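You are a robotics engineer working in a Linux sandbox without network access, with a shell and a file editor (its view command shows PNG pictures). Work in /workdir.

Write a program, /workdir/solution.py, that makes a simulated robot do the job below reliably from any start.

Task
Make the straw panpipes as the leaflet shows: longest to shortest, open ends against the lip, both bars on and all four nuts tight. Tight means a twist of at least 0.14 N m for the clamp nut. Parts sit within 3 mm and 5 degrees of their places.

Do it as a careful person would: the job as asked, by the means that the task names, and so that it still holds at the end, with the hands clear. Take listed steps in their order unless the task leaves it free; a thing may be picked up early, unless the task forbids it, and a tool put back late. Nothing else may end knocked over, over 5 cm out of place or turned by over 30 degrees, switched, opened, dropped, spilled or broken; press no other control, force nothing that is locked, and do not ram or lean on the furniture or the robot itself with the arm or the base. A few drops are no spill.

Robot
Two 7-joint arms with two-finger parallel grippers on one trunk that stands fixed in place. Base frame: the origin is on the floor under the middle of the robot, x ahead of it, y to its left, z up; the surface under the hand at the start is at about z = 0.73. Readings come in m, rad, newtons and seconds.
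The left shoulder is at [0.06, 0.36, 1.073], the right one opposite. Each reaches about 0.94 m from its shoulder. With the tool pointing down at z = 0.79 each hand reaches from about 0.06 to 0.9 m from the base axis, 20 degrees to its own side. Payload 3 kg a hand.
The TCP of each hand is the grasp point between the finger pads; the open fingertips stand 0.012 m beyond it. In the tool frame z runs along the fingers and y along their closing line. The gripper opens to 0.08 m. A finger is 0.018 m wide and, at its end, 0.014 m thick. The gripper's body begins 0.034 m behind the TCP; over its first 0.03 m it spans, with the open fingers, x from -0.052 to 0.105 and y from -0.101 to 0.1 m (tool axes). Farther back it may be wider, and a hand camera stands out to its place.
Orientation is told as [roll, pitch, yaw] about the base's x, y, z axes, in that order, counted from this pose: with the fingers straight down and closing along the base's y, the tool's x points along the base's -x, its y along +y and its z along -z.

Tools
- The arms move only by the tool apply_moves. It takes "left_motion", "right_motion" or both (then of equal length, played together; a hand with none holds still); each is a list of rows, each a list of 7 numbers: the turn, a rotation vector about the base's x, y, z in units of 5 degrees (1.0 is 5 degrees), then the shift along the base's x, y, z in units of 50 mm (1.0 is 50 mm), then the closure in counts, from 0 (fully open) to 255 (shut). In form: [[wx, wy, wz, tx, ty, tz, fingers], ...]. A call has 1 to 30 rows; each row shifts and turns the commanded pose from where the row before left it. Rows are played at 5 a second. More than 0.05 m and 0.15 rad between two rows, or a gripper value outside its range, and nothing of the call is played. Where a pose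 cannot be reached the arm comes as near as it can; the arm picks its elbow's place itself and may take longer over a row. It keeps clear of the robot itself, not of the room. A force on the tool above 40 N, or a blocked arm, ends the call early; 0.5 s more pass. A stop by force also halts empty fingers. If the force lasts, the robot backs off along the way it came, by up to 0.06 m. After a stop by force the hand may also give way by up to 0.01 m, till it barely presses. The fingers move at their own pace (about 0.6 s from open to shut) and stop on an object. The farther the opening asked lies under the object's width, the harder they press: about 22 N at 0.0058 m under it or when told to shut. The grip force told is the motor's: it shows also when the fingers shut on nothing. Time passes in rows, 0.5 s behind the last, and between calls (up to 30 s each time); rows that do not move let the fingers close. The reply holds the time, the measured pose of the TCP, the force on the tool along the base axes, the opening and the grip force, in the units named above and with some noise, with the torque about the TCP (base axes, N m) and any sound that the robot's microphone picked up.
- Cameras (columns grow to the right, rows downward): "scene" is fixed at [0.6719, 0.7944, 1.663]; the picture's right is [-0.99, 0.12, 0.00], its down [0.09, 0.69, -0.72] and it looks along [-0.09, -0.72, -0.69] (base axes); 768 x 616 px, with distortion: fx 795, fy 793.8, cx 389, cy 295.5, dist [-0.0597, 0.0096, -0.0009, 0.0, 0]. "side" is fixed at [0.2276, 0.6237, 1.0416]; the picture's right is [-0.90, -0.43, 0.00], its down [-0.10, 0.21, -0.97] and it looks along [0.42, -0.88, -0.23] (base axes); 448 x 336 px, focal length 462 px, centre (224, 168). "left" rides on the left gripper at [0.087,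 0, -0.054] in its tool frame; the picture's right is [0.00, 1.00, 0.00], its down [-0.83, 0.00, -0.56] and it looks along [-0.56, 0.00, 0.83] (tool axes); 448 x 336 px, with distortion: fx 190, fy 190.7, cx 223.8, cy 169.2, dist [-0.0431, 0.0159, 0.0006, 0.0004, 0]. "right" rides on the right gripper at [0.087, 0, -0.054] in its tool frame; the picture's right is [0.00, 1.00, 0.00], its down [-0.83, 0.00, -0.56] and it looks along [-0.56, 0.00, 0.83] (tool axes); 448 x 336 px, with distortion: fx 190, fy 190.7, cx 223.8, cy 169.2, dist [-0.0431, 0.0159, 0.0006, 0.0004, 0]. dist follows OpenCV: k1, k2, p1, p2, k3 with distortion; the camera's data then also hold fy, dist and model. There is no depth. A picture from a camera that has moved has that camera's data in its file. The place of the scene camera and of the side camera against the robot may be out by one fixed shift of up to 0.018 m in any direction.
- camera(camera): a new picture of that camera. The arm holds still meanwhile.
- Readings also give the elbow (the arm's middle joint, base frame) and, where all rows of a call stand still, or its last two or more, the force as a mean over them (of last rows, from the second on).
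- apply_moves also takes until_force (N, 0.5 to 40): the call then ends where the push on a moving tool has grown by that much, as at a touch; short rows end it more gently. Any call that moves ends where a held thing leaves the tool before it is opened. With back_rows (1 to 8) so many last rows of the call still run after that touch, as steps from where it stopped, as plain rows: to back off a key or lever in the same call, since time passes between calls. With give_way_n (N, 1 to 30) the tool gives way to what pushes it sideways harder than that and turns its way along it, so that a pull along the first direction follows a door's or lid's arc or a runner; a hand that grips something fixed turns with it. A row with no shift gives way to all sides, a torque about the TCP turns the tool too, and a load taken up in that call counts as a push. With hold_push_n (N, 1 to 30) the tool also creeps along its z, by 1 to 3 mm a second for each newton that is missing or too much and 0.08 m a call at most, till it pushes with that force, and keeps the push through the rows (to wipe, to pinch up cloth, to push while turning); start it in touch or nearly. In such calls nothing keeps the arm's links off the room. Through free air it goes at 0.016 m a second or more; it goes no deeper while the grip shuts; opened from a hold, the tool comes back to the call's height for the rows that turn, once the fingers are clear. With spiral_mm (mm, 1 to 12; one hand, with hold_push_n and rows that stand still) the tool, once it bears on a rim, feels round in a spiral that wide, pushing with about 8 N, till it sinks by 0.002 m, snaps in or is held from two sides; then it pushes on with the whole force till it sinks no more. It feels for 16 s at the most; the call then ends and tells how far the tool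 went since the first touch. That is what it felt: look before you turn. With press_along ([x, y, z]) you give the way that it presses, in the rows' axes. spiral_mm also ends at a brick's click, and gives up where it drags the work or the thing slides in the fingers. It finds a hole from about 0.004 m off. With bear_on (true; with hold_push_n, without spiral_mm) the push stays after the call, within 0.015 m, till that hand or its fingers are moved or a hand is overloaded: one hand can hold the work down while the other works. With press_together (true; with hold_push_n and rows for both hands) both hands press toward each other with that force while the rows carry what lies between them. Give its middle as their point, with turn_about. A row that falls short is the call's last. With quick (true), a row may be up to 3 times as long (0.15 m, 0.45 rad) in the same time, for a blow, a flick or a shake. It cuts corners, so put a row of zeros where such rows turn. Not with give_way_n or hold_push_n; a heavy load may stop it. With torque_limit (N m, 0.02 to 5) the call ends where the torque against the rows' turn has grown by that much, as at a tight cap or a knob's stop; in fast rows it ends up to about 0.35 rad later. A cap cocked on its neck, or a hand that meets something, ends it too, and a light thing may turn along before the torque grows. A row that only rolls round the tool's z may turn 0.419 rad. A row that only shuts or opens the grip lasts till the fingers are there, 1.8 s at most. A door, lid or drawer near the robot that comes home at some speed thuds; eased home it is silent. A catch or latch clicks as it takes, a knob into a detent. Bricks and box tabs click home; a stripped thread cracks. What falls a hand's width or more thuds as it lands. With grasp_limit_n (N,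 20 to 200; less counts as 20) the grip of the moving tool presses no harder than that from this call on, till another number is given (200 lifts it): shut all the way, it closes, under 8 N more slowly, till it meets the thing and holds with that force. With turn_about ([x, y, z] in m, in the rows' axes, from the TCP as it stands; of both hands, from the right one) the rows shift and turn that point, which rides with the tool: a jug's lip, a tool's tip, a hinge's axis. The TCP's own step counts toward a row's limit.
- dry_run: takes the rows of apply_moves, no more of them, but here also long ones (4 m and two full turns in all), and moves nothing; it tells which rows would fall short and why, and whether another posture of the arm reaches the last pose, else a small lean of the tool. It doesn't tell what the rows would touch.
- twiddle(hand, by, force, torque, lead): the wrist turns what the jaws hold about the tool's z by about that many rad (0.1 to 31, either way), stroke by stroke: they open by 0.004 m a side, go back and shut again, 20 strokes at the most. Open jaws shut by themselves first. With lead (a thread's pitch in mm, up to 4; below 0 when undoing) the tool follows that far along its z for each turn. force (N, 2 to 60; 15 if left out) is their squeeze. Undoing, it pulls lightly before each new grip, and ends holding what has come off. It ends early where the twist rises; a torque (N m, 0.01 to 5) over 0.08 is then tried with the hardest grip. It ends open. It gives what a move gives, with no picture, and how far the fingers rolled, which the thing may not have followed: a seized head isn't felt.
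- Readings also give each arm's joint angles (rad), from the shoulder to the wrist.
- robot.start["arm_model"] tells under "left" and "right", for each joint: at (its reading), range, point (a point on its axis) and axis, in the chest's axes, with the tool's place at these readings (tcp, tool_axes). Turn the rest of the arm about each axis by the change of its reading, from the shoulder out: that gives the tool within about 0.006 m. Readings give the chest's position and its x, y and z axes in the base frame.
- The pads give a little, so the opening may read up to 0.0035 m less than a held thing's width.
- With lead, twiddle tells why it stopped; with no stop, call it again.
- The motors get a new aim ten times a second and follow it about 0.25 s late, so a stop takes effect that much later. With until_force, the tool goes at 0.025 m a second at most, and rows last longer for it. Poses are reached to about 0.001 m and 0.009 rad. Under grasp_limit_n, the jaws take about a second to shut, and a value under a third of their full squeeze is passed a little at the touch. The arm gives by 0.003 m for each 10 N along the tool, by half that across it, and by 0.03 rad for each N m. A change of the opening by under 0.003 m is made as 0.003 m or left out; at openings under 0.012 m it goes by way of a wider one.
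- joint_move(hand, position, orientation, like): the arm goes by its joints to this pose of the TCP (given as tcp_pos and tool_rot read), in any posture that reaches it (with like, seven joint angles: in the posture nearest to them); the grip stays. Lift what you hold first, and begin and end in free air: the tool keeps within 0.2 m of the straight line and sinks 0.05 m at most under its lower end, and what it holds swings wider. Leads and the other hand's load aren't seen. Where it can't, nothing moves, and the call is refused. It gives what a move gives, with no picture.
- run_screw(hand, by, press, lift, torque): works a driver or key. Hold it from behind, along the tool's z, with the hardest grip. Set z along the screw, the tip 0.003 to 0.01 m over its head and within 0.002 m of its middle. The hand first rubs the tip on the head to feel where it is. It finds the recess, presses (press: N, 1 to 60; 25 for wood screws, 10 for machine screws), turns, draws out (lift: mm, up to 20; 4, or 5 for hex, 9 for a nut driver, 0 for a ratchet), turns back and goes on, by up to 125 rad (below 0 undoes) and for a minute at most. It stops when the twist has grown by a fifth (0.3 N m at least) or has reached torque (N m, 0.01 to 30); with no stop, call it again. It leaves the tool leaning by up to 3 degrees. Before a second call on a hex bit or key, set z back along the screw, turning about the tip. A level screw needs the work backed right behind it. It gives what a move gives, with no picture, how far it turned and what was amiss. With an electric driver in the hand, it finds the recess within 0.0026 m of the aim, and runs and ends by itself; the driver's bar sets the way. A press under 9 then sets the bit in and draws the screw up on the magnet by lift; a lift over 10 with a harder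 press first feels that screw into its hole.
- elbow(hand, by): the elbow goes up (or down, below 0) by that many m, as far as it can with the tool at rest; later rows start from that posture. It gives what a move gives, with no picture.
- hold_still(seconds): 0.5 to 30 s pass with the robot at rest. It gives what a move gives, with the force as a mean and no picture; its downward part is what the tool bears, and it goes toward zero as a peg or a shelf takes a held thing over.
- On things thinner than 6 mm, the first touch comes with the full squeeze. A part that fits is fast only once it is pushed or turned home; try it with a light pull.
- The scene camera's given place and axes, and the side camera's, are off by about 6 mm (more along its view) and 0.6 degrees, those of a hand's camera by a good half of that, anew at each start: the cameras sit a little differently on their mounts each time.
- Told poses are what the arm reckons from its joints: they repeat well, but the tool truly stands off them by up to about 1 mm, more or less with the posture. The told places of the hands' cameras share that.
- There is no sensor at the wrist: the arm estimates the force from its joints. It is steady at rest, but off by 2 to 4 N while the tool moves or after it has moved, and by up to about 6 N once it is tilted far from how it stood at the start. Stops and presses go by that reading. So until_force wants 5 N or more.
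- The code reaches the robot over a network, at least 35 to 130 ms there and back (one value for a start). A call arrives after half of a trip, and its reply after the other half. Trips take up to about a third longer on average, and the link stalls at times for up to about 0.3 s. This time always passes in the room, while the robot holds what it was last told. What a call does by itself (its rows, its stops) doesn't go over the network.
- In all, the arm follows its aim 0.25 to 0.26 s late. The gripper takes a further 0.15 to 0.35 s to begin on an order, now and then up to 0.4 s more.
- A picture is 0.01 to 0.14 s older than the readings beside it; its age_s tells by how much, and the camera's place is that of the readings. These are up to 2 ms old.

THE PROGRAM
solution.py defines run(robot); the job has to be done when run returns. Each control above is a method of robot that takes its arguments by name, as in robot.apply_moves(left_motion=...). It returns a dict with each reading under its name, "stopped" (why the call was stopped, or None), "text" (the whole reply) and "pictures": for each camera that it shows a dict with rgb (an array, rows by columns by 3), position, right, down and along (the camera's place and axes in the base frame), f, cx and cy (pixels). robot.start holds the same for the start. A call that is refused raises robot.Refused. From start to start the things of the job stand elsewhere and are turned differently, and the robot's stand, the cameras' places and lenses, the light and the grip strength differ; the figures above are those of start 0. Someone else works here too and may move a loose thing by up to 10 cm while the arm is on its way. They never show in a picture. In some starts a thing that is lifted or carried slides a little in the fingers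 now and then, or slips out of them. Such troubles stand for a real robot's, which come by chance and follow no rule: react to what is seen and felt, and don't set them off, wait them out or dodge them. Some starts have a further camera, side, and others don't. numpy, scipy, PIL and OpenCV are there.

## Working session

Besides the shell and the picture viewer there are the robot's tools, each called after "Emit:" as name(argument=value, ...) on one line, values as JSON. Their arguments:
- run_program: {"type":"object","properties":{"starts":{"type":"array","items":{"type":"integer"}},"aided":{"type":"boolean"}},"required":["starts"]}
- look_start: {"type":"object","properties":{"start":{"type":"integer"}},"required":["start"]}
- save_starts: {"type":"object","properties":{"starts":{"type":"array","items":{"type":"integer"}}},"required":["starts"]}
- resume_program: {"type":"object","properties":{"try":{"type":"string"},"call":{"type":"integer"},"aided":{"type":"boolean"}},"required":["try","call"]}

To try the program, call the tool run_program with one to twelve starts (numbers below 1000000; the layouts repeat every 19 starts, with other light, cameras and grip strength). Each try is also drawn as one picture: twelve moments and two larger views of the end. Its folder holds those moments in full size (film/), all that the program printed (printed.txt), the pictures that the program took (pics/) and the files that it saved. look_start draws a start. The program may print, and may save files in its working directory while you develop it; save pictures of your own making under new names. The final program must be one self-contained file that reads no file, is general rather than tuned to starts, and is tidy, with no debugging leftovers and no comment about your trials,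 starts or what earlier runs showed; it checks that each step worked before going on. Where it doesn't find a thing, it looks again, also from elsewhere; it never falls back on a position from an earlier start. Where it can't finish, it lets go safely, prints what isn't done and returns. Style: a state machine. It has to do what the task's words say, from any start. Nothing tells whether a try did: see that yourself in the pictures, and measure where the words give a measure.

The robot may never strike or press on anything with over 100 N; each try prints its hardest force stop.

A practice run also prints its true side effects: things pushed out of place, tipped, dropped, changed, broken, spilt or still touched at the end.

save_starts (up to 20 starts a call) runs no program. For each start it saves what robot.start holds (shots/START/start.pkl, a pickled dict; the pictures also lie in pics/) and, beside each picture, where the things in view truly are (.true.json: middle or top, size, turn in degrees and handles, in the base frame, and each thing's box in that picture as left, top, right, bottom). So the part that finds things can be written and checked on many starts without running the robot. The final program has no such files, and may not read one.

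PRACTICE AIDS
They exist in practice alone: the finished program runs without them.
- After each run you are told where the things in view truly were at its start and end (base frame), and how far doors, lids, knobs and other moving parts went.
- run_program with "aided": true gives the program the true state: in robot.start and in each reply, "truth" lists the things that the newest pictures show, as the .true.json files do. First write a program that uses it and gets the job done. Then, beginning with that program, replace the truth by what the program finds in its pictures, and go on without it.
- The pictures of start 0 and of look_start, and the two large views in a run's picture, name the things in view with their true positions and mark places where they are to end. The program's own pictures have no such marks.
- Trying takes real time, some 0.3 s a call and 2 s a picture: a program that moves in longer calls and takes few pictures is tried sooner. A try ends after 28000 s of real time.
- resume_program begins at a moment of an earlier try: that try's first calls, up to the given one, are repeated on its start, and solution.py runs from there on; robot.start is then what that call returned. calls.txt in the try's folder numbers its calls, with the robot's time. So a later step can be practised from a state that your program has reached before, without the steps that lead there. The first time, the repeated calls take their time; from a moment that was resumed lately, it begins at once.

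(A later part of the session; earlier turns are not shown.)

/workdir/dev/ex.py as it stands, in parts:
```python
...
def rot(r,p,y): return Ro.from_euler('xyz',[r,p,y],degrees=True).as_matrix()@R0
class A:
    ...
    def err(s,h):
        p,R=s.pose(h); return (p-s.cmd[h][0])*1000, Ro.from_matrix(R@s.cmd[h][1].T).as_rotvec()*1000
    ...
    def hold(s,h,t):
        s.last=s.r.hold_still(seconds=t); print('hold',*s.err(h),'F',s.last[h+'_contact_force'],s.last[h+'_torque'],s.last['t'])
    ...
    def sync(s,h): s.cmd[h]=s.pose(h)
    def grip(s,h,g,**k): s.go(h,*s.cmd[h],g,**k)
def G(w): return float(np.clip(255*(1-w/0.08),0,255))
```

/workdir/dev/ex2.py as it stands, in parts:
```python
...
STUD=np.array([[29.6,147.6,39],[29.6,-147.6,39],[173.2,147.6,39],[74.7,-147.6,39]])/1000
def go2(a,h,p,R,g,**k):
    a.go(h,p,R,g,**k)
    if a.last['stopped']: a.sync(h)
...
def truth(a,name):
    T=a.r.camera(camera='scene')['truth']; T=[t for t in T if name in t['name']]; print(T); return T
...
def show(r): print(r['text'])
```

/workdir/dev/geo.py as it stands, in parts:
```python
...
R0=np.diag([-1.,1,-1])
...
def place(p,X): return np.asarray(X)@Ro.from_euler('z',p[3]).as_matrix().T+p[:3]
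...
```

View /tmp/m.png

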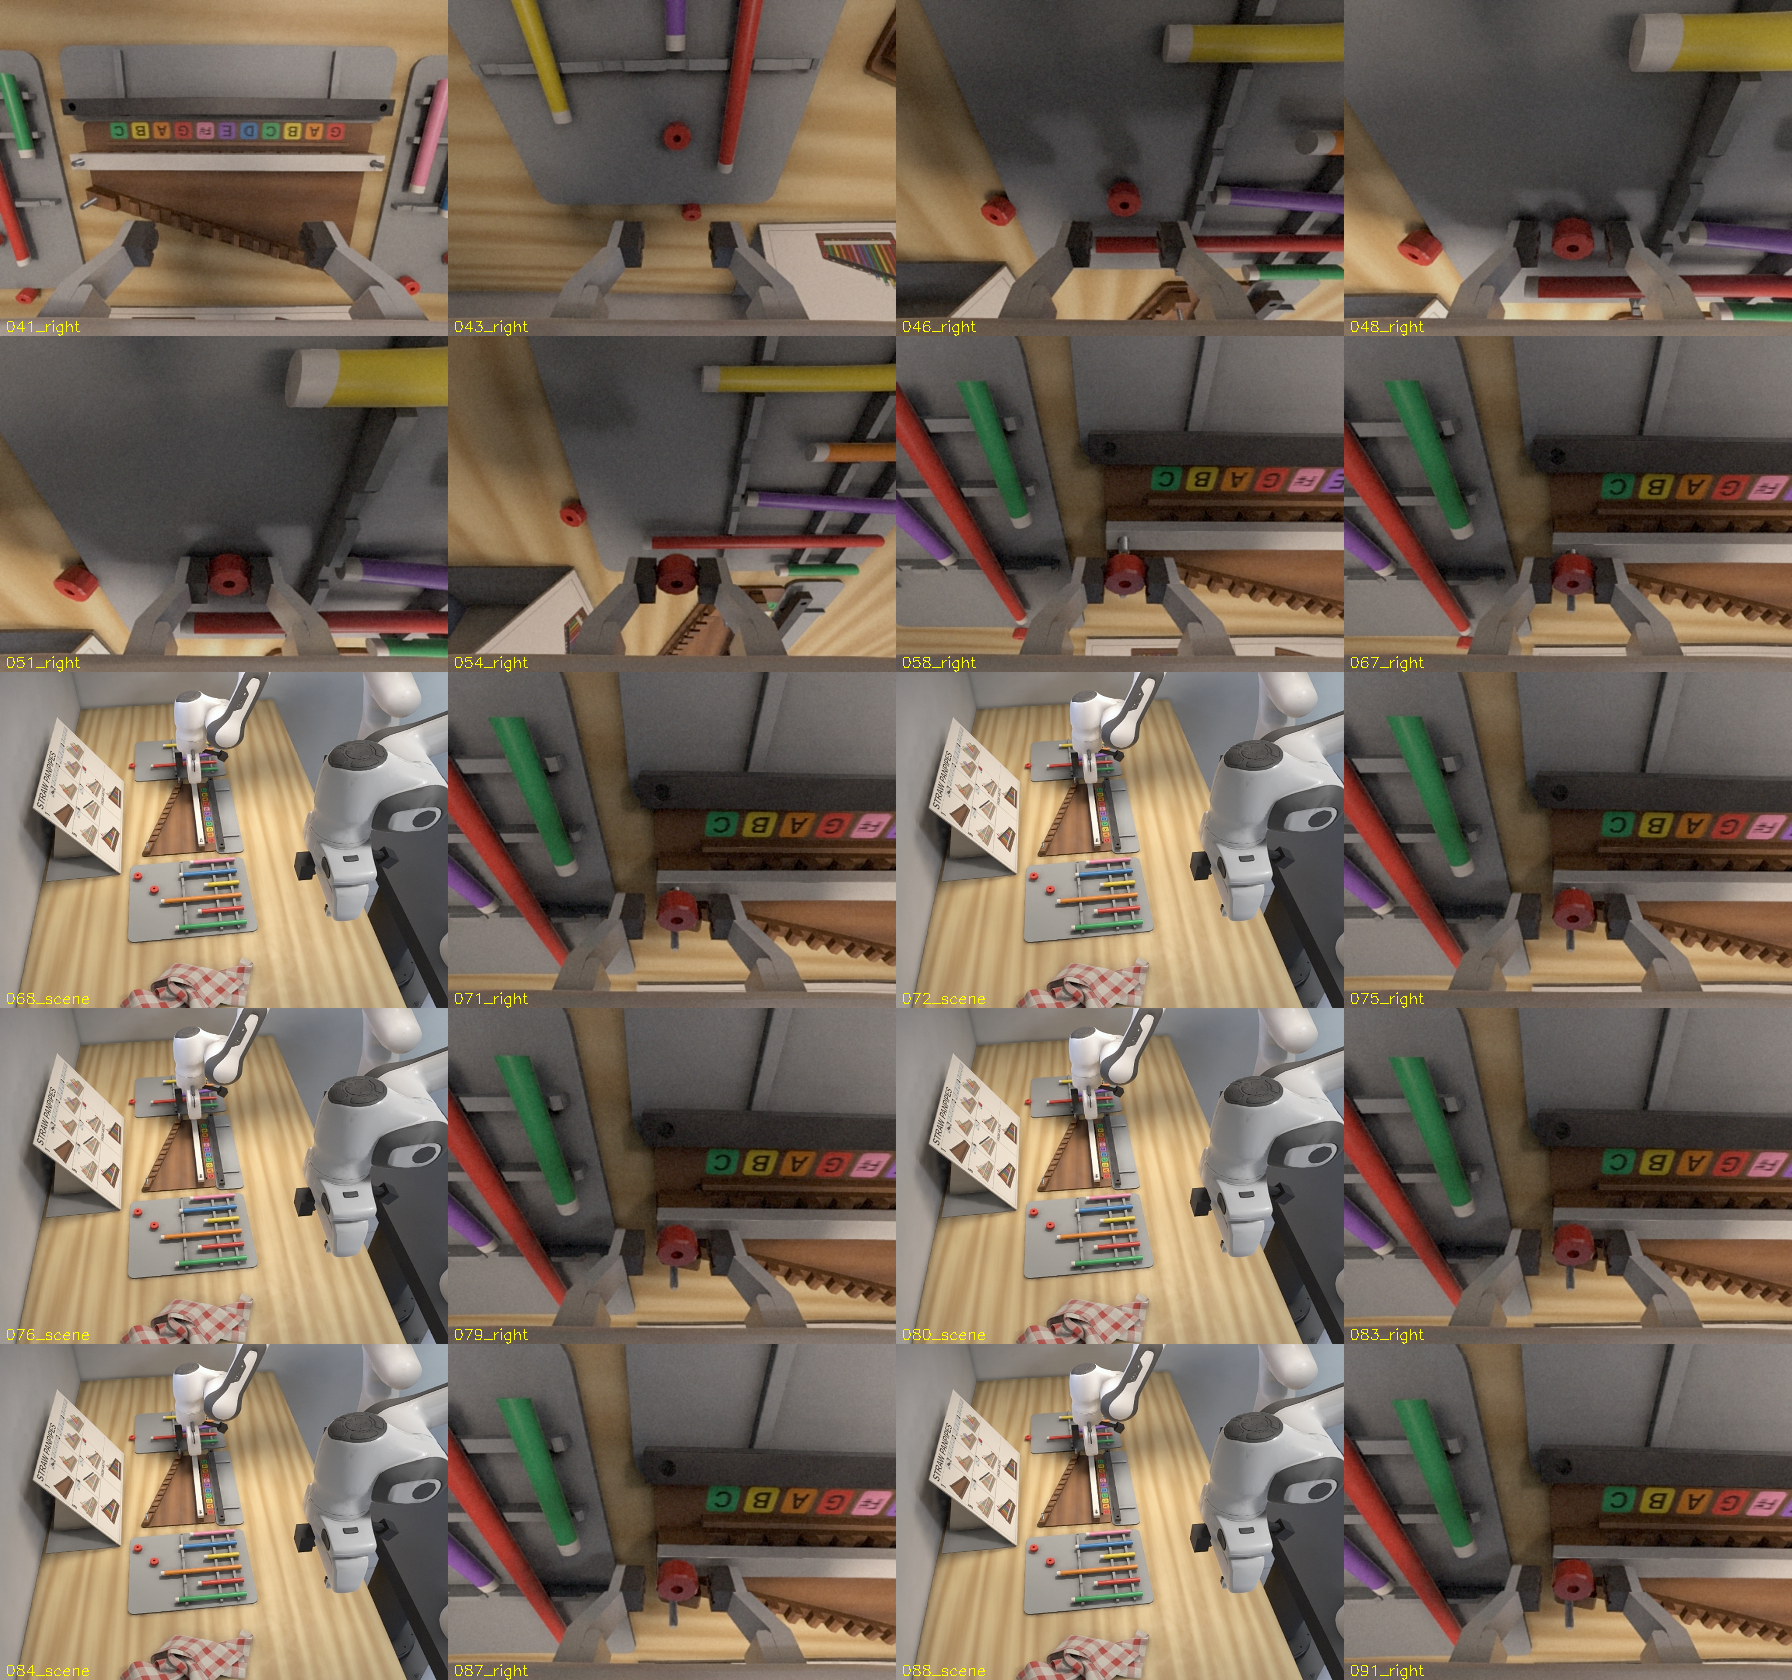

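```bash
cd /workdir; cat > dev/crop.py <<'E'
import sys,cv2,glob,numpy as np
# crop.py RUN cam x0 y0 x1 y1 scale ncols first last
d,cam=sys.argv[1:3]; x0,y0,x1,y1,s,n=map(int,sys.argv[3:9]); a,b=(int(sys.argv[9]),int(sys.argv[10])) if len(sys.argv)>9 else (1,9999)
F=[x for x in sorted(glob.glob(f'/workdir/runs/{d}*/pics/*{cam}.png')) if a<=int(x.split('/')[-1].split('_')[0])<=b]
ims=[]
for x in F:
    m=cv2.resize(cv2.imread(x)[y0:y1,x0:x1],None,fx=s,fy=s,interpolation=cv2.INTER_CUBIC); m=(255*np.clip(m/200.,0,1)**0.6).astype(np.uint8)
    cv2.putText(m,x.split('/')[-1][:-4],(5,m.shape[0]-5),0,0.5,(0,255,255),1); ims.append(m)
while len(ims)%n: ims.append(ims[0]*0)
cv2.imwrite('/tmp/m.png',np.vstack([np.hstack(ims[i:i+n]) for i in range(0,len(ims),n)]))
E
python3 dev/crop.py 009 right 180 185 280 285 4 4 58 99; ls -la --time-style=full-iso runs/009_start0 runs/009_start0/pics | head -40
```

```text
runs/009_start0:
total 3984
drwxr-xr-x 4 agent agent    4096 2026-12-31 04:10:44.745706383 +0000 .
drwxr-xr-x 9 agent agent    4096 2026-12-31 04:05:12.297696104 +0000 ..
-rw-r--r-- 1 agent agent    1468 1970-01-01 00:00:00.000000000 +0000 calls.txt
drwxr-xr-x 2 agent agent    4096 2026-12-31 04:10:44.717706382 +0000 film
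-rw-r--r-- 1 agent agent 1300349 1970-01-01 00:00:00.000000000 +0000 film.png
drwxr-xr-x 2 agent agent    4096 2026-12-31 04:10:29.591736631 +0000 pics
-rw-r--r-- 1 agent agent 2737415 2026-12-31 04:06:07.795996440 +0000 pics5.pkl
-rw-r--r-- 1 agent agent    9268 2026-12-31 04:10:29.609705915 +0000 printed.txt
-rw-r--r-- 1 agent agent    1216 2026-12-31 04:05:12.304551946 +0000 solution.py

runs/009_start0/pics:
total 7316
drwxr-xr-x 2 agent agent   4096 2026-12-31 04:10:29.591736631 +0000 .
drwxr-xr-x 4 agent agent   4096 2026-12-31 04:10:44.745706383 +0000 ..
-rw-r--r-- 1 agent agent    272 1970-01-01 00:00:00.000000000 +0000 041_right.json
-rw-r--r-- 1 agent agent 228451 1970-01-01 00:00:00.000000000 +0000 041_right.png
-rw-r--r-- 1 agent agent    275 1970-01-01 00:00:00.000000000 +0000 043_right.json
-rw-r--r-- 1 agent agent 220290 1970-01-01 00:00:00.000000000 +0000 043_right.png
-rw-r--r-- 1 agent agent    275 1970-01-01 00:00:00.000000000 +0000 046_right.json
-rw-r--r-- 1 agent agent 219227 1970-01-01 00:00:00.000000000 +0000 046_right.png
-rw-r--r-- 1 agent agent    275 1970-01-01 00:00:00.000000000 +0000 048_right.json
-rw-r--r-- 1 agent agent 217553 1970-01-01 00:00:00.000000000 +0000 048_right.png
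-rw-r--r-- 1 agent agent    276 1970-01-01 00:00:00.000000000 +0000 051_right.json
-rw-r--r-- 1 agent agent 217162 1970-01-01 00:00:00.000000000 +0000 051_right.png
-rw-r--r-- 1 agent agent    274 1970-01-01 00:00:00.000000000 +0000 054_right.json
-rw-r--r-- 1 agent agent 223338 1970-01-01 00:00:00.000000000 +0000 054_right.png
-rw-r--r-- 1 agent agent    273 1970-01-01 00:00:00.000000000 +0000 058_right.json
-rw-r--r-- 1 agent agent 225137 1970-01-01 00:00:00.000000000 +0000 058_right.png
-rw-r--r-- 1 agent agent    269 1970-01-01 00:00:00.000000000 +0000 067_right.json
-rw-r--r-- 1 agent agent 224523 1970-01-01 00:00:00.000000000 +0000 067_right.png
-rw-r--r-- 1 agent agent    273 1970-01-01 00:00:00.000000000 +0000 068_scene.json
-rw-r--r-- 1 agent agent 605558 1970-01-01 00:00:00.000000000 +0000 068_scene.png
-rw-r--r-- 1 agent agent    269 1970-01-01 00:00:00.000000000 +0000 071_right.json
-rw-r--r-- 1 agent agent 224706 1970-01-01 00:00:00.000000000 +0000 071_right.png
-rw-r--r-- 1 agent agent    273 1970-01-01 00:00:00.000000000 +0000 072_scene.json
-rw-r--r-- 1 agent agent 602731 1970-01-01 00:00:00.000000000 +0000 072_scene.png
-rw-r--r-- 1 agent agent    274 1970-01-01 00:00:00.000000000 +0000 075_right.json
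-rw-r--r-- 1 agent agent 225565 1970-01-01 00:00:00.000000000 +0000 075_right.png
```

View /tmp/m.png

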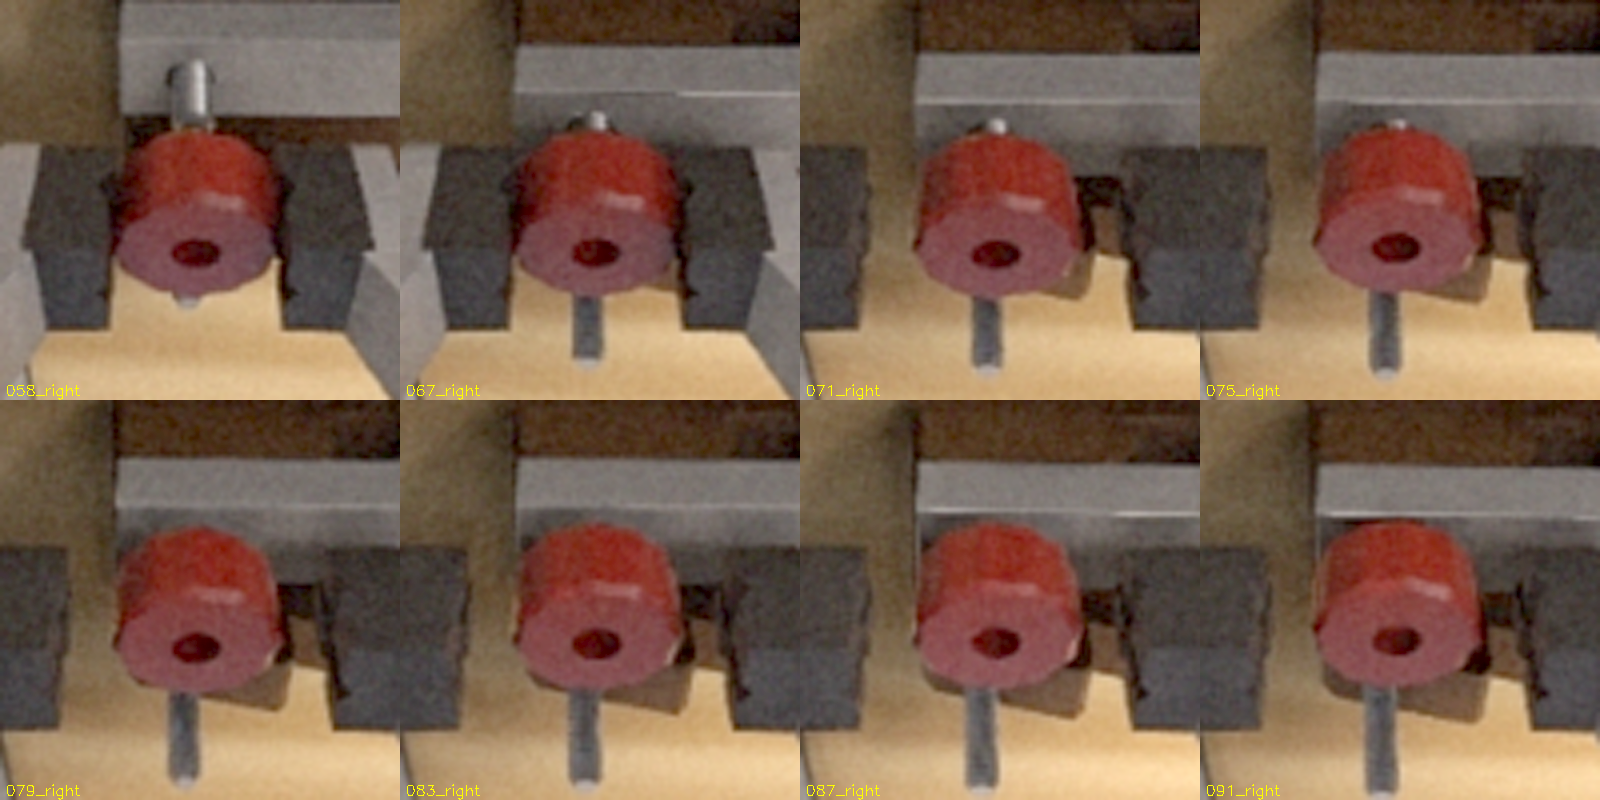

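```bash
cd /workdir; python3 - <<'E'
import pickle,numpy as np
st=pickle.load(open('shots/0/start.pkl','rb'))
print(st.keys())
for h in('left','right'):
    m=st['arm_model'][h]; print(h, m.keys() if isinstance(m,dict) else type(m))
    for k,v in m.items():
        if isinstance(v,list) and isinstance(v[0],dict):
            for j in v: print(j)
        else: print(k,v)
for n in range(0,38,3):
    st=pickle.load(open(f'shots/{n}/start.pkl','rb')); print(n,st['chest position'],st['chest axes'][0],st['left_tcp_pos'],st['right_tcp_pos'],st['left_joint angles'],st['right_joint angles'])
E
```

```text
dict_keys(['stopped', 'text', 't', 'left_tcp_pos', 'left_tool_rot', 'left_contact_force', 'left_torque', 'left_grip_width', 'left_gripper_force', 'left_joint angles', 'left_elbow', 'right_tcp_pos', 'right_tool_rot', 'right_contact_force', 'right_torque', 'right_grip_width', 'right_gripper_force', 'right_joint angles', 'right_elbow', 'chest position', 'chest axes', 'pictures', 'arm_model'])
left dict_keys(['at', 'range', 'point', 'axis', 'slides', 'tcp', 'tool_axes'])
at [0.1679, -0.13561, 0.11589, 2.30785, 0.01885, 0.96883, 0.2721]
range [[-2.86234, 2.86234], [-1.72788, 1.72788], [-2.86234, 2.86234], [0.10472, 3.03687], [-2.86234, 2.86234], [-0.57596, 3.12414], [-3.64774, 2.07694]]
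point [[0.06, 0.36, 0.0], [0.06, 0.36, 0.0], [0.0179, 0.3671, 0.3131], [0.0963, 0.3442, 0.3242], [0.4457, 0.2451, 0.1746], [0.4457, 0.2451, 0.1746], [0.5305, 0.2214, 0.0676]]
axis [[0.0, 0.0, -1.0], [0.1672, 0.9859, 0.0], [0.1333, -0.0226, -0.9908], [0.279, 0.9602, 0.0156], [-0.7938, 0.2214, 0.5665], [0.2688, 0.9632, 0.0001], [0.0002, -0.0002, 1.0]]
slides [False, False, False, False, False, False, False]
tcp [0.5304, 0.2214, -0.0324]
tool_axes [[-1.0, 0.0, 0.0002], [0.0, 1.0, 0.0002], [-0.0002, 0.0002, -1.0]]
right dict_keys(['at', 'range', 'point', 'axis', 'slides', 'tcp', 'tool_axes'])
at [0.03805, -0.20508, 0.08046, 2.4843, 0.02164, 0.86219, 0.10297]
range [[-2.86234, 2.86234], [-1.72788, 1.72788], [-2.86234, 2.86234], [0.10472, 3.03687], [-2.86234, 2.86234], [-0.57596, 3.12414], [-3.64774, 2.07694]]
point [[0.06, -0.36, 0.0], [0.06, -0.36, 0.0], [-0.0043, -0.3624, 0.3094], [0.0759, -0.3528, 0.3261], [0.4191, -0.3156, 0.1387], [0.4191, -0.3156, 0.1387], [0.5066, -0.3065, 0.0317]]
axis [[0.0, 0.0, 1.0], [-0.038, 0.9993, 0.0], [-0.2034, -0.0077, 0.9791], [-0.1166, 0.9931, -0.0164], [0.755, 0.0779, -0.6511], [-0.1026, 0.9947, 0.0], [-0.0004, 0.0, -1.0]]
slides [False, False, False, False, False, False, False]
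tcp [0.5065, -0.3065, -0.0683]
tool_axes [[-1.0, 0.0002, 0.0004], [0.0002, 1.0, 0.0], [-0.0004, 0.0, -1.0]]
0 [-0.0, -0.0002, 1.073] [1.0, 0.0004, 0.0] [0.5305, 0.2218, 1.0404] [0.5067, -0.3064, 1.0048] [0.168, -0.136, 0.115, 2.307, 0.019, 0.969, 0.272] [0.038, -0.204, 0.08, 2.484, 0.021, 0.862, 0.103]
3 [-0.0, 0.0002, 1.0729] [1.0, 0.0004, 0.0] [0.6069, 0.2535, 1.028] [0.5709, -0.2039, 1.0611] [0.108, 0.073, 0.086, 2.094, -0.009, 0.974, 0.199] [0.22, -0.028, 0.075, 2.129, 0.002, 1.044, 0.293]
6 [-0.0001, -0.0001, 1.0728] [1.0, 0.0004, 0.0] [0.636, 0.2486, 1.0725] [0.5705, -0.337, 1.0672] [0.12, 0.117, 0.073, 1.918, -0.009, 1.107, 0.199] [0.044, -0.105, 0.002, 2.201, -0.002, 1.044, 0.045]
9 [-0.0001, -0.0, 1.0729] [1.0, 0.0004, 0.0] [0.6399, 0.1674, 0.9838] [0.5397, -0.2939, 1.0599] [0.244, 0.279, 0.082, 1.934, -0.028, 0.93, 0.34] [0.051, -0.176, 0.082, 2.3, 0.017, 1.018, 0.124]
12 [-0.0, -0.0, 1.0729] [1.0, 0.0004, 0.0] [0.5476, 0.2742, 1.0447] [0.4961, -0.2117, 1.0195] [0.086, -0.126, 0.087, 2.286, 0.012, 0.981, 0.162] [0.209, -0.197, 0.115, 2.433, 0.028, 0.904, 0.309]
15 [-0.0, 0.0001, 1.073] [1.0, 0.0004, 0.0] [0.5499, 0.2139, 1.0235] [0.5776, -0.2983, 1.0732] [0.197, -0.052, 0.093, 2.262, 0.005, 0.932, 0.286] [0.079, -0.079, 0.038, 2.157, 0.003, 1.063, 0.115]
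18 [-0.0001, 0.0, 1.0732] [1.0, 0.0004, 0.0] [0.6076, 0.2712, 0.976] [0.6572, -0.1511, 1.0743] [0.099, 0.134, 0.063, 2.159, -0.01, 0.848, 0.169] [0.274, 0.255, 0.07, 1.724, -0.019, 1.162, 0.347]
21 [-0.0, 0.0001, 1.0732] [1.0, 0.0, 0.0] [0.5929, 0.2567, 1.0207] [0.6066, -0.2476, 1.0279] [0.113, 0.04, 0.079, 2.155, -0.003, 0.946, 0.194] [0.113, 0.075, 0.093, 2.091, -0.009, 0.976, 0.208]
24 [-0.0, -0.0002, 1.0732] [1.0, 0.0004, 0.0] [0.4832, 0.2219, 1.0056] [0.4777, -0.2601, 0.9979] [0.18, -0.222, 0.134, 2.498, 0.038, 0.864, 0.288] [0.101, -0.258, 0.134, 2.555, 0.047, 0.841, 0.201]
27 [-0.0001, -0.0002, 1.0733] [1.0, 0.0004, 0.0] [0.6154, 0.1676, 1.0367] [0.6388, -0.259, 1.0031] [0.211, 0.154, 0.127, 1.965, -0.023, 1.026, 0.351] [0.105, 0.187, 0.07, 2.009, -0.016, 0.944, 0.183]
30 [-0.0, -0.0001, 1.073] [1.0, 0.0, 0.0] [0.4894, 0.1695, 1.072] [0.5316, -0.3161, 0.983] [0.29, -0.232, 0.12, 2.325, 0.031, 1.047, 0.391] [0.04, -0.099, 0.054, 2.433, 0.007, 0.808, 0.087]
33 [-0.0001, -0.0001, 1.0729] [1.0, 0.0004, 0.0] [0.6716, 0.12, 1.051] [0.4713, -0.3074, 1.0759] [0.325, 0.349, 0.058, 1.649, -0.021, 1.143, 0.387] [0.037, -0.41, 0.084, 2.482, 0.038, 1.068, 0.094]
36 [0.0, 0.0002, 1.0732] [1.0, 0.0004, 0.0] [0.6068, 0.2554, 0.9708] [0.5331, -0.3027, 1.0338] [0.098, 0.148, 0.093, 2.155, -0.019, 0.838, 0.202] [0.037, -0.169, 0.082, 2.363, 0.017, 0.944, 0.105]
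```

```bash
cd /workdir; cat >> dev/ex2.py <<'E'
def begin(robot):
    if 'right_tcp_pos' not in robot.start: robot.start.update(robot.hold_still(seconds=0.5))
    return A(robot)
def roll(a,h,ang,g,dz=0,step=0.3,**k):
    p0,Ra=a.cmd[h]; n=int(np.ceil(abs(ang)/step))
    rows=[[0.,0.,float(ang/n/np.radians(5)),0.,0.,float(dz/n/0.05),float(g)]]*n
    t=time.time(); a.last=a.r.apply_moves(**{h+'_motion':rows},**k)
    a.cmd[h]=(p0+[0,0,dz],Ro.from_rotvec([0,0,ang]).as_matrix()@Ra)
    print('roll',round(ang,2),a.last[h+'_tcp_pos'],'err',*a.err(h),a.last['stopped'],'F',a.last[h+'_contact_force'],a.last[h+'_torque'],'w',a.last[h+'_grip_width'],a.last[h+'_gripper_force'],round(time.time()-t,2),a.last['t'],[x for x in a.last if 'sound' in x])
    if a.last['stopped']: print(a.last['text']); a.sync(h)
E
cat > solution.py <<'E'
exec(open('/workdir/dev/ex2.py').read())
def run(robot):
    a=begin(robot)
    h='right'; V=rot(0,0,0); f=np.array([0.59716,-0.21951,0.73597,-0.0028]); s=place(f,STUD[1])
    go2(a,h,[*s[:2],0.7835],V,255,step=0.002)
    roll(a,h,-1.8,255,-0.0003); a.cam(h)
    z=0.783
    for k in range(9):
        a.grip(h,G(0.03)); 
        yaw=Ro.from_matrix(a.cmd[h][1]@R0).as_euler('xyz')[2]
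        if yaw>1.5: yaw-=2*np.pi
        a.cam(h)
        go2(a,h,[*s[:2],z],rot(0,0,np.degrees(yaw)),G(0.03))
        roll(a,h,3.4-yaw,G(0.03),step=0.4); a.grip(h,255)
        roll(a,h,-5.236,255,-0.00083,step=0.3,torque_limit=0.2); z-=0.00083
        if a.last['stopped']: break
    a.hold(h,1); a.cam(h); truth(a,'frame')
    for tq in(0.2,0.3):
        a.last=robot.twiddle(hand=h,by=1.0,lead=1.0,force=15,torque=tq); show(a.last); a.sync(h); a.cam(h); truth(a,'frame')
E
```

```text
(no output)
```

Emit:
resume_program(try="009_start0", call=55, aided=true)

```text
start 0: the program ran to its end; ended at 116 s after 30 calls; force stops 0; side effects: none; picture: runs/010_start0/film.png
truly, at the start (base frame, m): panpipe frame middle [0.724, -0.22, 0.752], turned -90.0 degrees; long straw pipe middle [0.652, -0.478, 0.75], turned -89.0 degrees; long straw pipe middle [0.643, 0.121, 0.75], turned -90.0 degrees; long straw pipe middle [0.631, -0.605, 0.75], turned -89.0 degrees; long straw pipe middle [0.628, 0.205, 0.75], turned -90.0 degrees; long straw pipe middle [0.619, 0.037, 0.75], turned -90.0 degrees; long straw pipe middle [0.608, -0.521, 0.749], turned -89.0 degrees; long straw pipe middle [0.604, -0.005, 0.75], turned -90.0 degrees; short straw pipe middle [0.6, 0.163, 0.75], turned -90.0 degrees; short straw pipe middle [0.592, -0.563, 0.75], turned -89.0 degrees; short straw pipe middle [0.589, 0.079, 0.75], turned -90.0 degrees; short straw pipe middle [0.583, -0.437, 0.75], turned -89.0 degrees; clamp bar middle [0.541, -0.22, 0.748], turned -88.0 degrees; clamp bar middle [0.585, -0.219, 0.748], turned -88.0 degrees; clamp nut middle [0.798, 0.025, 0.743], turned -90.0 degrees; clamp nut middle [0.824, -0.501, 0.738], turned -47.0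 degrees
truly, at the end (base frame, m): panpipe frame middle [0.689, -0.219, 0.752], turned -90.0 degrees; long straw pipe middle [0.652, -0.478, 0.75], turned -89.0 degrees; long straw pipe middle [0.643, 0.121, 0.75], turned -90.0 degrees; long straw pipe middle [0.631, -0.605, 0.75], turned -89.0 degrees; long straw pipe middle [0.628, 0.205, 0.75], turned -90.0 degrees; long straw pipe middle [0.619, 0.037, 0.75], turned -90.0 degrees; long straw pipe middle [0.609, -0.521, 0.749], turned -89.0 degrees; long straw pipe middle [0.604, -0.005, 0.75], turned -90.0 degrees; short straw pipe middle [0.6, 0.163, 0.75], turned -90.0 degrees; short straw pipe middle [0.592, -0.563, 0.75], turned -89.0 degrees; short straw pipe middle [0.589, 0.079, 0.75], turned -90.0 degrees; short straw pipe middle [0.583, -0.437, 0.75], turned -89.0 degrees; clamp bar middle [0.628, -0.219, 0.759], turned -90.0 degrees; clamp bar middle [0.572, -0.219, 0.748], turned -90.0 degrees; clamp nut middle [0.798, 0.025, 0.743], turned -90.0 degrees; clamp nut middle [0.824, -0.501, 0.738], turned -47.0 degrees
lbow: [0.2941, -0.429, 1.29]
right joints allow a turn about the tool's z of: [4.538, -2.443]
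chest position: [-0.0, 0.0, 1.073]
chest axes: [[1.0, 0.0, 0.0], [0.0, 1.0, -0.0002], [0.0, 0.0002, 1.0]]
stopped in row 7 (right hand): the torque grew by the amount asked; the commanded pose is now the measured one
hold [0. 0. 0.] [1.9226 0.5512 0.    ] F [-2.5, -1.2, 2.7] [0.27, -0.15, 0.07] 103.0
[{'name': 'panpipe frame', 'centre': [0.689, -0.218, 0.752], 'size': [0.324, 0.203, 0.045], 'yaw': -91.0, 'tilt': 0, 'foot_top_z': [0.73, 0.775]}]
t: 109.2
left_tcp_pos: [0.4509, 0.3491, 1.0502]
left_tool_rot: [0.0, 0.0, 0.0]
left_contact_force: [-1.4, 2.1, 1.8]
left_mean force: [-1.22, 2.06, 1.76]
left_torque: [-0.26, -0.09, -0.02]
left_grip_width: 0.0801
left_gripper_force: 0.1
left_joint angles: [0.065, -0.457, -0.035, 2.594, -0.017, 1.007, 0.044]
left_elbow: [-0.0049, 0.367, 1.3929]
right_tcp_pos: [0.6255, -0.3675, 0.7791]
right_tool_rot: [-0.002, -0.006, 0.848]
right_contact_force: [-1.0, -0.5, 0.5]
right_mean force: [-0.97, -0.59, 0.51]
right_torque: [0.07, 0.08, 0.18]
right_grip_width: 0.0343
right_gripper_force: 0.1
right_joint angles: [-0.206, 0.569, 0.175, 2.135, -0.209, 0.449, -0.717]
right_elbow: [0.2971, -0.395, 1.295]
chest position: [-0.0, -0.0002, 1.073]
chest axes: [[1.0, 0.0, 0.0], [0.0, 1.0, 0.0], [0.0, 0.0, 1.0]]
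fingers rolled: 0.995
strokes: 1
[{'name': 'panpipe frame', 'centre': [0.689, -0.218, 0.752], 'size': [0.324, 0.203, 0.045], 'yaw': -90.0, 'tilt': 0, 'foot_top_z': [0.73, 0.775]}]
t: 115.7
left_tcp_pos: [0.4509, 0.3491, 1.0502]
left_tool_rot: [0.0, 0.0, 0.0]
left_contact_force: [-1.1, 2.0, 1.7]
left_mean force: [-1.13, 2.08, 1.76]
left_torque: [-0.24, -0.07, -0.03]
left_grip_width: 0.0801
left_gripper_force: 0.0
left_joint angles: [0.065, -0.457, -0.035, 2.592, -0.017, 1.007, 0.044]
left_elbow: [-0.0049, 0.367, 1.3929]
right_tcp_pos: [0.6254, -0.3668, 0.779]
right_tool_rot: [-0.002, -0.005, -0.145]
right_contact_force: [-1.5, -2.1, 0.9]
right_mean force: [-1.48, -1.96, 0.89]
right_torque: [0.24, 0.0, 0.17]
right_grip_width: 0.0343
right_gripper_force: 0.1
right_joint angles: [0.012, 0.559, -0.021, 2.14, 0.023, 0.436, 0.119]
right_elbow: [0.2969, -0.359, 1.2971]
chest position: [-0.0, -0.0002, 1.073]
chest axes: [[1.0, 0.0, 0.0], [0.0, 1.0, 0.0], [0.0, 0.0, 1.0]]
fingers rolled: 0.995
strokes: 1
[{'name': 'panpipe frame', 'centre': [0.689, -0.219, 0.752], 'size': [0.324, 0.203, 0.045], 'yaw': -90.0, 'tilt': 0, 'foot_top_z': [0.73, 0.775]}]
```

```bash
cd /workdir; cat > dev/pr.sh <<'E'
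grep -v "^left_\|^chest\|elbow\|joint ang" /workdir/runs/$1*/printed.txt | cut -c1-${2:-220}
E
chmod +x dev/pr.sh; dev/pr.sh 010 | head -50
```

```text
go right [ 0.6263 -0.3672  0.7835] err [ 0.2534 -0.5077  0.1   ] [ 2.    -0.005 -5.   ] None F [-3.4, 0.1, 10.3] [-0.01, -0.17, 0.1] w 0.0213 22.0 1.2 65.0
roll -1.8 [0.6265, -0.3678, 0.7832] err [ 0.1534 -0.6077  0.    ] [-1.6649 -2.6885 -6.9985] None F [-1.4, -2.2, 9.4] [0.12, 0.09, 0.06] w 0.0213 22.0 3.79 66.9 []
go right [ 0.6263 -0.3672  0.7832] err [ 0.0534 -0.5077  0.1   ] [-1.4343 -1.7155 -6.999 ] None F [-0.6, -0.4, 1.4] [0.11, 0.03, 0.07] w 0.0304 0.1 2.48 69.3
go right [ 0.6263 -0.3672  0.783 ] err [-0.4466 -0.0077 -4.1   ] [-1.4343 -1.7155 -6.999 ] None F [-1.2, -0.3, -0.3] [0.07, -0.03, 0.06] w 0.0304 0.0 0.59 70.2
roll 5.2 [0.6261, -0.3671, 0.7801] err [-0.2466  0.0923 -2.9   ] [-3.9858  7.219   2.1933] None F [-1.3, 0.2, 1.9] [-0.01, -0.06, 0.09] w 0.0304 0.1 2.59 73.3 []
go right [ 0.6263 -0.3672  0.783 ] err [-0.3466  0.0923 -3.2   ] [-1.7759  6.771  -3.8147] None F [-2.7, 0.5, 1.1] [-0.02, -0.19, 0.15] w 0.0206 21.6 1.46 74.7
roll -5.24 [0.6255, -0.3674, 0.7792] err [-0.8466 -0.2077 -2.97  ] [-4.8199  1.3298 -8.    ] None F [-0.2, -0.2, 0.9] [0.01, 0.13, 0.02] w 0.0199 22.2 10.3 78.8 []
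go right [ 0.6263 -0.3672  0.7822] err [-0.8466 -0.3077 -2.97  ] [-4.8206  1.3274 -7.    ] None F [-0.1, -0.3, 0.7] [0.03, 0.12, 0.04] w 0.0301 0.0 1.55 79.8
go right [ 0.6263 -0.3672  0.7822] err [-0.8466 -0.3077 -2.97  ] [-4.8206  1.3274 -7.    ] None F [0.0, -0.3, 0.7] [0.03, 0.14, 0.04] w 0.0301 0.1 0.56 80.7
roll 5.24 [0.6265, -0.3668, 0.7797] err [ 0.1534  0.3923 -2.47  ] [-1.4162 -2.4484  5.1833] None F [0.4, -0.1, 2.4] [0.01, 0.08, -0.01] w 0.0301 0.1 2.34 84.1 []
go right [ 0.6263 -0.3672  0.7822] err [ 0.1534  0.2923 -2.57  ] [ 0.5055 -1.9351 -5.8147] None F [1.2, -0.5, 2.8] [0.06, 0.16, 0.04] w 0.0213 22.0 1.38 85.1
roll -5.24 [0.6265, -0.3673, 0.7788] err [ 0.1534 -0.1077 -2.54  ] [-2.8931  0.7936 -5.    ] None F [-0.7, -1.3, -1.3] [0.15, -0.05, 0.05] w 0.0213 21.7 11.17 91.6 []
go right [ 0.6263 -0.3672  0.7813] err [-0.3466  0.0923 -2.14  ] [-2.8931  0.7936 -5.    ] None F [-0.3, 0.2, -1.4] [0.06, -0.03, -0.01] w 0.0301 0.0 1.69 93.1
go right [ 0.6263 -0.3672  0.7813] err [-0.3466  0.0923 -2.04  ] [-2.8931  0.7936 -5.    ] None F [-0.3, 0.2, -1.3] [0.05, -0.03, -0.01] w 0.0301 0.1 0.53 94.0
roll 5.24 [0.6267, -0.3672, 0.7794] err [ 0.3534 -0.0077 -1.94  ] [-3.9197  3.1041 -1.8087] None F [-1.0, -0.1, 2.7] [0.1, 0.09, 0.04] w 0.0301 0.1 2.18 97.3 []
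go right [ 0.6263 -0.3672  0.7813] err [ 0.1534  0.2923 -1.84  ] [ 4.8358  1.2709 -2.8147] None F [-0.8, -1.7, 2.3] [0.17, 0.07, 0.01] w 0.0213 22.2 1.44 98.3
roll -5.24 [0.6256, -0.3672, 0.7793] err [-0.7466 -0.0077 -1.21  ] [    6.7599    -2.6492 -2597.1722] stopped in row 7 (right hand): the torque grew by the amount asked; the commanded pose is now the measured one F [-2.0
t: 101.4
right_tcp_pos: [0.6256, -0.3672, 0.7793]
right_tool_rot: [-0.005, 0.002, 1.85]
right_contact_force: [-2.0, -1.5, 3.1]
right_torque: [0.27, -0.14, 0.08]
right_grip_width: 0.0213
right_gripper_force: 22.2
right joints allow a turn about the tool's z of: [4.538, -2.443]
stopped in row 7 (right hand): the torque grew by the amount asked; the commanded pose is now the measured one
hold [0. 0. 0.] [1.9226 0.5512 0.    ] F [-2.5, -1.2, 2.7] [0.27, -0.15, 0.07] 103.0
[{'name': 'panpipe frame', 'centre': [0.689, -0.218, 0.752], 'size': [0.324, 0.203, 0.045], 'yaw': -91.0, 'tilt': 0, 'foot_top_z': [0.73, 0.775]}]
t: 109.2
right_tcp_pos: [0.6255, -0.3675, 0.7791]
right_tool_rot: [-0.002, -0.006, 0.848]
right_contact_force: [-1.0, -0.5, 0.5]
right_mean force: [-0.97, -0.59, 0.51]
right_torque: [0.07, 0.08, 0.18]
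right_grip_width: 0.0343
right_gripper_force: 0.1
fingers rolled: 0.995
strokes: 1
[{'name': 'panpipe frame', 'centre': [0.689, -0.218, 0.752], 'size': [0.324, 0.203, 0.045], 'yaw': -90.0, 'tilt': 0, 'foot_top_z': [0.73, 0.775]}]
t: 115.7
right_tcp_pos: [0.6254, -0.3668, 0.779]
right_tool_rot: [-0.002, -0.005, -0.145]
right_contact_force: [-1.5, -2.1, 0.9]
right_mean force: [-1.48, -1.96, 0.89]
right_torque: [0.24, 0.0, 0.17]
right_grip_width: 0.0343
right_gripper_force: 0.1
fingers rolled: 0.995
strokes: 1
[{'name': 'panpipe frame', 'centre': [0.689, -0.219, 0.752], 'size': [0.324, 0.203, 0.045], 'yaw': -90.0, 'tilt': 0, 'foot_top_z': [0.73, 0.775]}]
```

```bash
cd /workdir; tail -3 runs/010_start0/calls.txt; cat > solution.py <<'E'
exec(open('/workdir/dev/ex2.py').read())
def run(robot):
    a=begin(robot)
    h='right'; V=rot(0,0,0); f=np.array([0.59716,-0.21951,0.73597,-0.0028]); s=place(f,STUD[1])
    z=0.780
    go2(a,h,[*s[:2],z],V,G(0.03)); a.cam(h)
    roll(a,h,-1.836,G(0.03),step=0.4)
    for k in range(3):
        roll(a,h,5.236,G(0.03),step=0.41); a.grip(h,255)
        roll(a,h,-5.236,255,-0.0005,step=0.41); a.grip(h,G(0.03))
    roll(a,h,1.836,G(0.03),step=0.4); a.cam(h);truth(a,'frame')
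    for by,tq in((12,0.2),(1,0.2),(1,0.3)):
        a.last=robot.twiddle(hand=h,by=by,lead=1.0,force=15,torque=tq); show(a.last); a.sync(h); a.cam(h); truth(a,'frame')
E
```

```text
83 115.7 s twiddle
84 115.8 s camera
85 115.8 s camera
```

Emit:
resume_program(try="010_start0", call=85, aided=true)

```text
start 0: the program ran to its end; ended at 209 s after 27 calls; force stops 0; side effects: none; picture: runs/011_start0/film.png
truly, at the start (base frame, m): panpipe frame middle [0.724, -0.22, 0.752], turned -90.0 degrees; long straw pipe middle [0.652, -0.478, 0.75], turned -89.0 degrees; long straw pipe middle [0.643, 0.121, 0.75], turned -90.0 degrees; long straw pipe middle [0.631, -0.605, 0.75], turned -89.0 degrees; long straw pipe middle [0.628, 0.205, 0.75], turned -90.0 degrees; long straw pipe middle [0.619, 0.037, 0.75], turned -90.0 degrees; long straw pipe middle [0.608, -0.521, 0.749], turned -89.0 degrees; long straw pipe middle [0.604, -0.005, 0.75], turned -90.0 degrees; short straw pipe middle [0.6, 0.163, 0.75], turned -90.0 degrees; short straw pipe middle [0.592, -0.563, 0.75], turned -89.0 degrees; short straw pipe middle [0.589, 0.079, 0.75], turned -90.0 degrees; short straw pipe middle [0.583, -0.437, 0.75], turned -89.0 degrees; clamp bar middle [0.541, -0.22, 0.748], turned -88.0 degrees; clamp bar middle [0.585, -0.219, 0.748], turned -88.0 degrees; clamp nut middle [0.798, 0.025, 0.743], turned -90.0 degrees; clamp nut middle [0.824, -0.501, 0.738], turned -47.0 degrees
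truly, at the end (base frame, m): panpipe frame middle [0.718, -0.235, 0.752], turned -103.0 degrees; long straw pipe middle [0.652, -0.478, 0.75], turned -89.0 degrees; long straw pipe middle [0.643, 0.121, 0.75], turned -90.0 degrees; long straw pipe middle [0.631, -0.605, 0.75], turned -89.0 degrees; long straw pipe middle [0.628, 0.205, 0.75], turned -90.0 degrees; long straw pipe middle [0.619, 0.037, 0.75], turned -90.0 degrees; long straw pipe middle [0.609, -0.521, 0.749], turned -89.0 degrees; long straw pipe middle [0.604, -0.005, 0.75], turned -90.0 degrees; short straw pipe middle [0.6, 0.163, 0.75], turned -90.0 degrees; short straw pipe middle [0.592, -0.563, 0.75], turned -89.0 degrees; short straw pipe middle [0.589, 0.079, 0.75], turned -90.0 degrees; short straw pipe middle [0.583, -0.437, 0.75], turned -89.0 degrees; clamp bar middle [0.658, -0.222, 0.759], turned -103.0 degrees; clamp bar middle [0.571, -0.219, 0.748], turned -90.0 degrees; clamp nut middle [0.798, 0.025, 0.743], turned -90.0 degrees; clamp nut middle [0.824, -0.501, 0.738], turned -47.0 degrees
dth: 0.0339
right_gripper_force: 0.1
right_joint angles: [-0.051, 0.56, 0.033, 2.133, -0.035, 0.45, -0.161]
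right_elbow: [0.2982, -0.369, 1.2971]
chest position: [-0.0, -0.0002, 1.073]
chest axes: [[1.0, 0.0, 0.0], [0.0, 1.0, 0.0], [0.0, 0.0, 1.0]]
fingers rolled: 6.772
strokes: 5
stopped: the twist at the wrist rose to the torque asked for
[{'name': 'panpipe frame', 'centre': [0.707, -0.229, 0.752], 'size': [0.324, 0.203, 0.045], 'yaw': -98.0, 'tilt': 0, 'foot_top_z': [0.73, 0.775]}]
t: 194.9
left_tcp_pos: [0.4509, 0.3491, 1.0502]
left_tool_rot: [0.0, 0.0, 0.0]
left_contact_force: [-0.3, 2.6, 1.1]
left_mean force: [-0.39, 2.56, 1.03]
left_torque: [-0.3, 0.08, 0.12]
left_grip_width: 0.0801
left_gripper_force: 0.0
left_joint angles: [0.065, -0.457, -0.033, 2.594, -0.017, 1.007, 0.044]
left_elbow: [-0.0048, 0.367, 1.393]
right_tcp_pos: [0.6255, -0.3675, 0.7792]
right_tool_rot: [0.004, 0.002, -0.044]
right_contact_force: [-0.5, 0.2, 1.6]
right_mean force: [-0.46, 0.15, 1.56]
right_torque: [0.0, 0.02, 0.09]
right_grip_width: 0.0318
right_gripper_force: 0.0
right_joint angles: [-0.005, 0.56, -0.007, 2.135, 0.016, 0.449, 0.017]
right_elbow: [0.2979, -0.362, 1.2971]
chest position: [-0.0, -0.0002, 1.073]
chest axes: [[1.0, 0.0, 0.0], [0.0, 1.0, 0.0], [0.0, 0.0, 1.0]]
fingers rolled: 0.14
strokes: 2
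stopped: the twist at the wrist rose to the torque asked for
[{'name': 'panpipe frame', 'centre': [0.712, -0.232, 0.752], 'size': [0.324, 0.203, 0.045], 'yaw': -100.0, 'tilt': 0, 'foot_top_z': [0.73, 0.775]}]
t: 208.8
left_tcp_pos: [0.4509, 0.3491, 1.0502]
left_tool_rot: [0.0, 0.0, 0.0]
left_contact_force: [-0.4, 2.9, 1.1]
left_mean force: [-0.45, 2.89, 1.01]
left_torque: [-0.34, 0.06, 0.08]
left_grip_width: 0.0801
left_gripper_force: 0.0
left_joint angles: [0.065, -0.457, -0.033, 2.594, -0.017, 1.007, 0.044]
left_elbow: [-0.0048, 0.367, 1.393]
right_tcp_pos: [0.6252, -0.3671, 0.7792]
right_tool_rot: [-0.004, 0.005, -1.023]
right_contact_force: [-0.4, -1.9, 2.2]
right_mean force: [-0.57, -1.91, 2.19]
right_torque: [0.3, -0.01, -0.01]
right_grip_width: 0.0322
right_gripper_force: 0.1
right_joint angles: [0.201, 0.572, -0.195, 2.128, 0.244, 0.468, 0.84]
right_elbow: [0.2979, -0.3281, 1.2951]
chest position: [-0.0, -0.0002, 1.073]
chest axes: [[1.0, 0.0, 0.0], [0.0, 1.0, 0.0], [0.0, 0.0, 1.0]]
fingers rolled: 0.995
strokes: 2
[{'name': 'panpipe frame', 'centre': [0.718, -0.235, 0.752], 'size': [0.324, 0.203, 0.045], 'yaw': -103.0, 'tilt': 0, 'foot_top_z': [0.73, 0.775]}]
```

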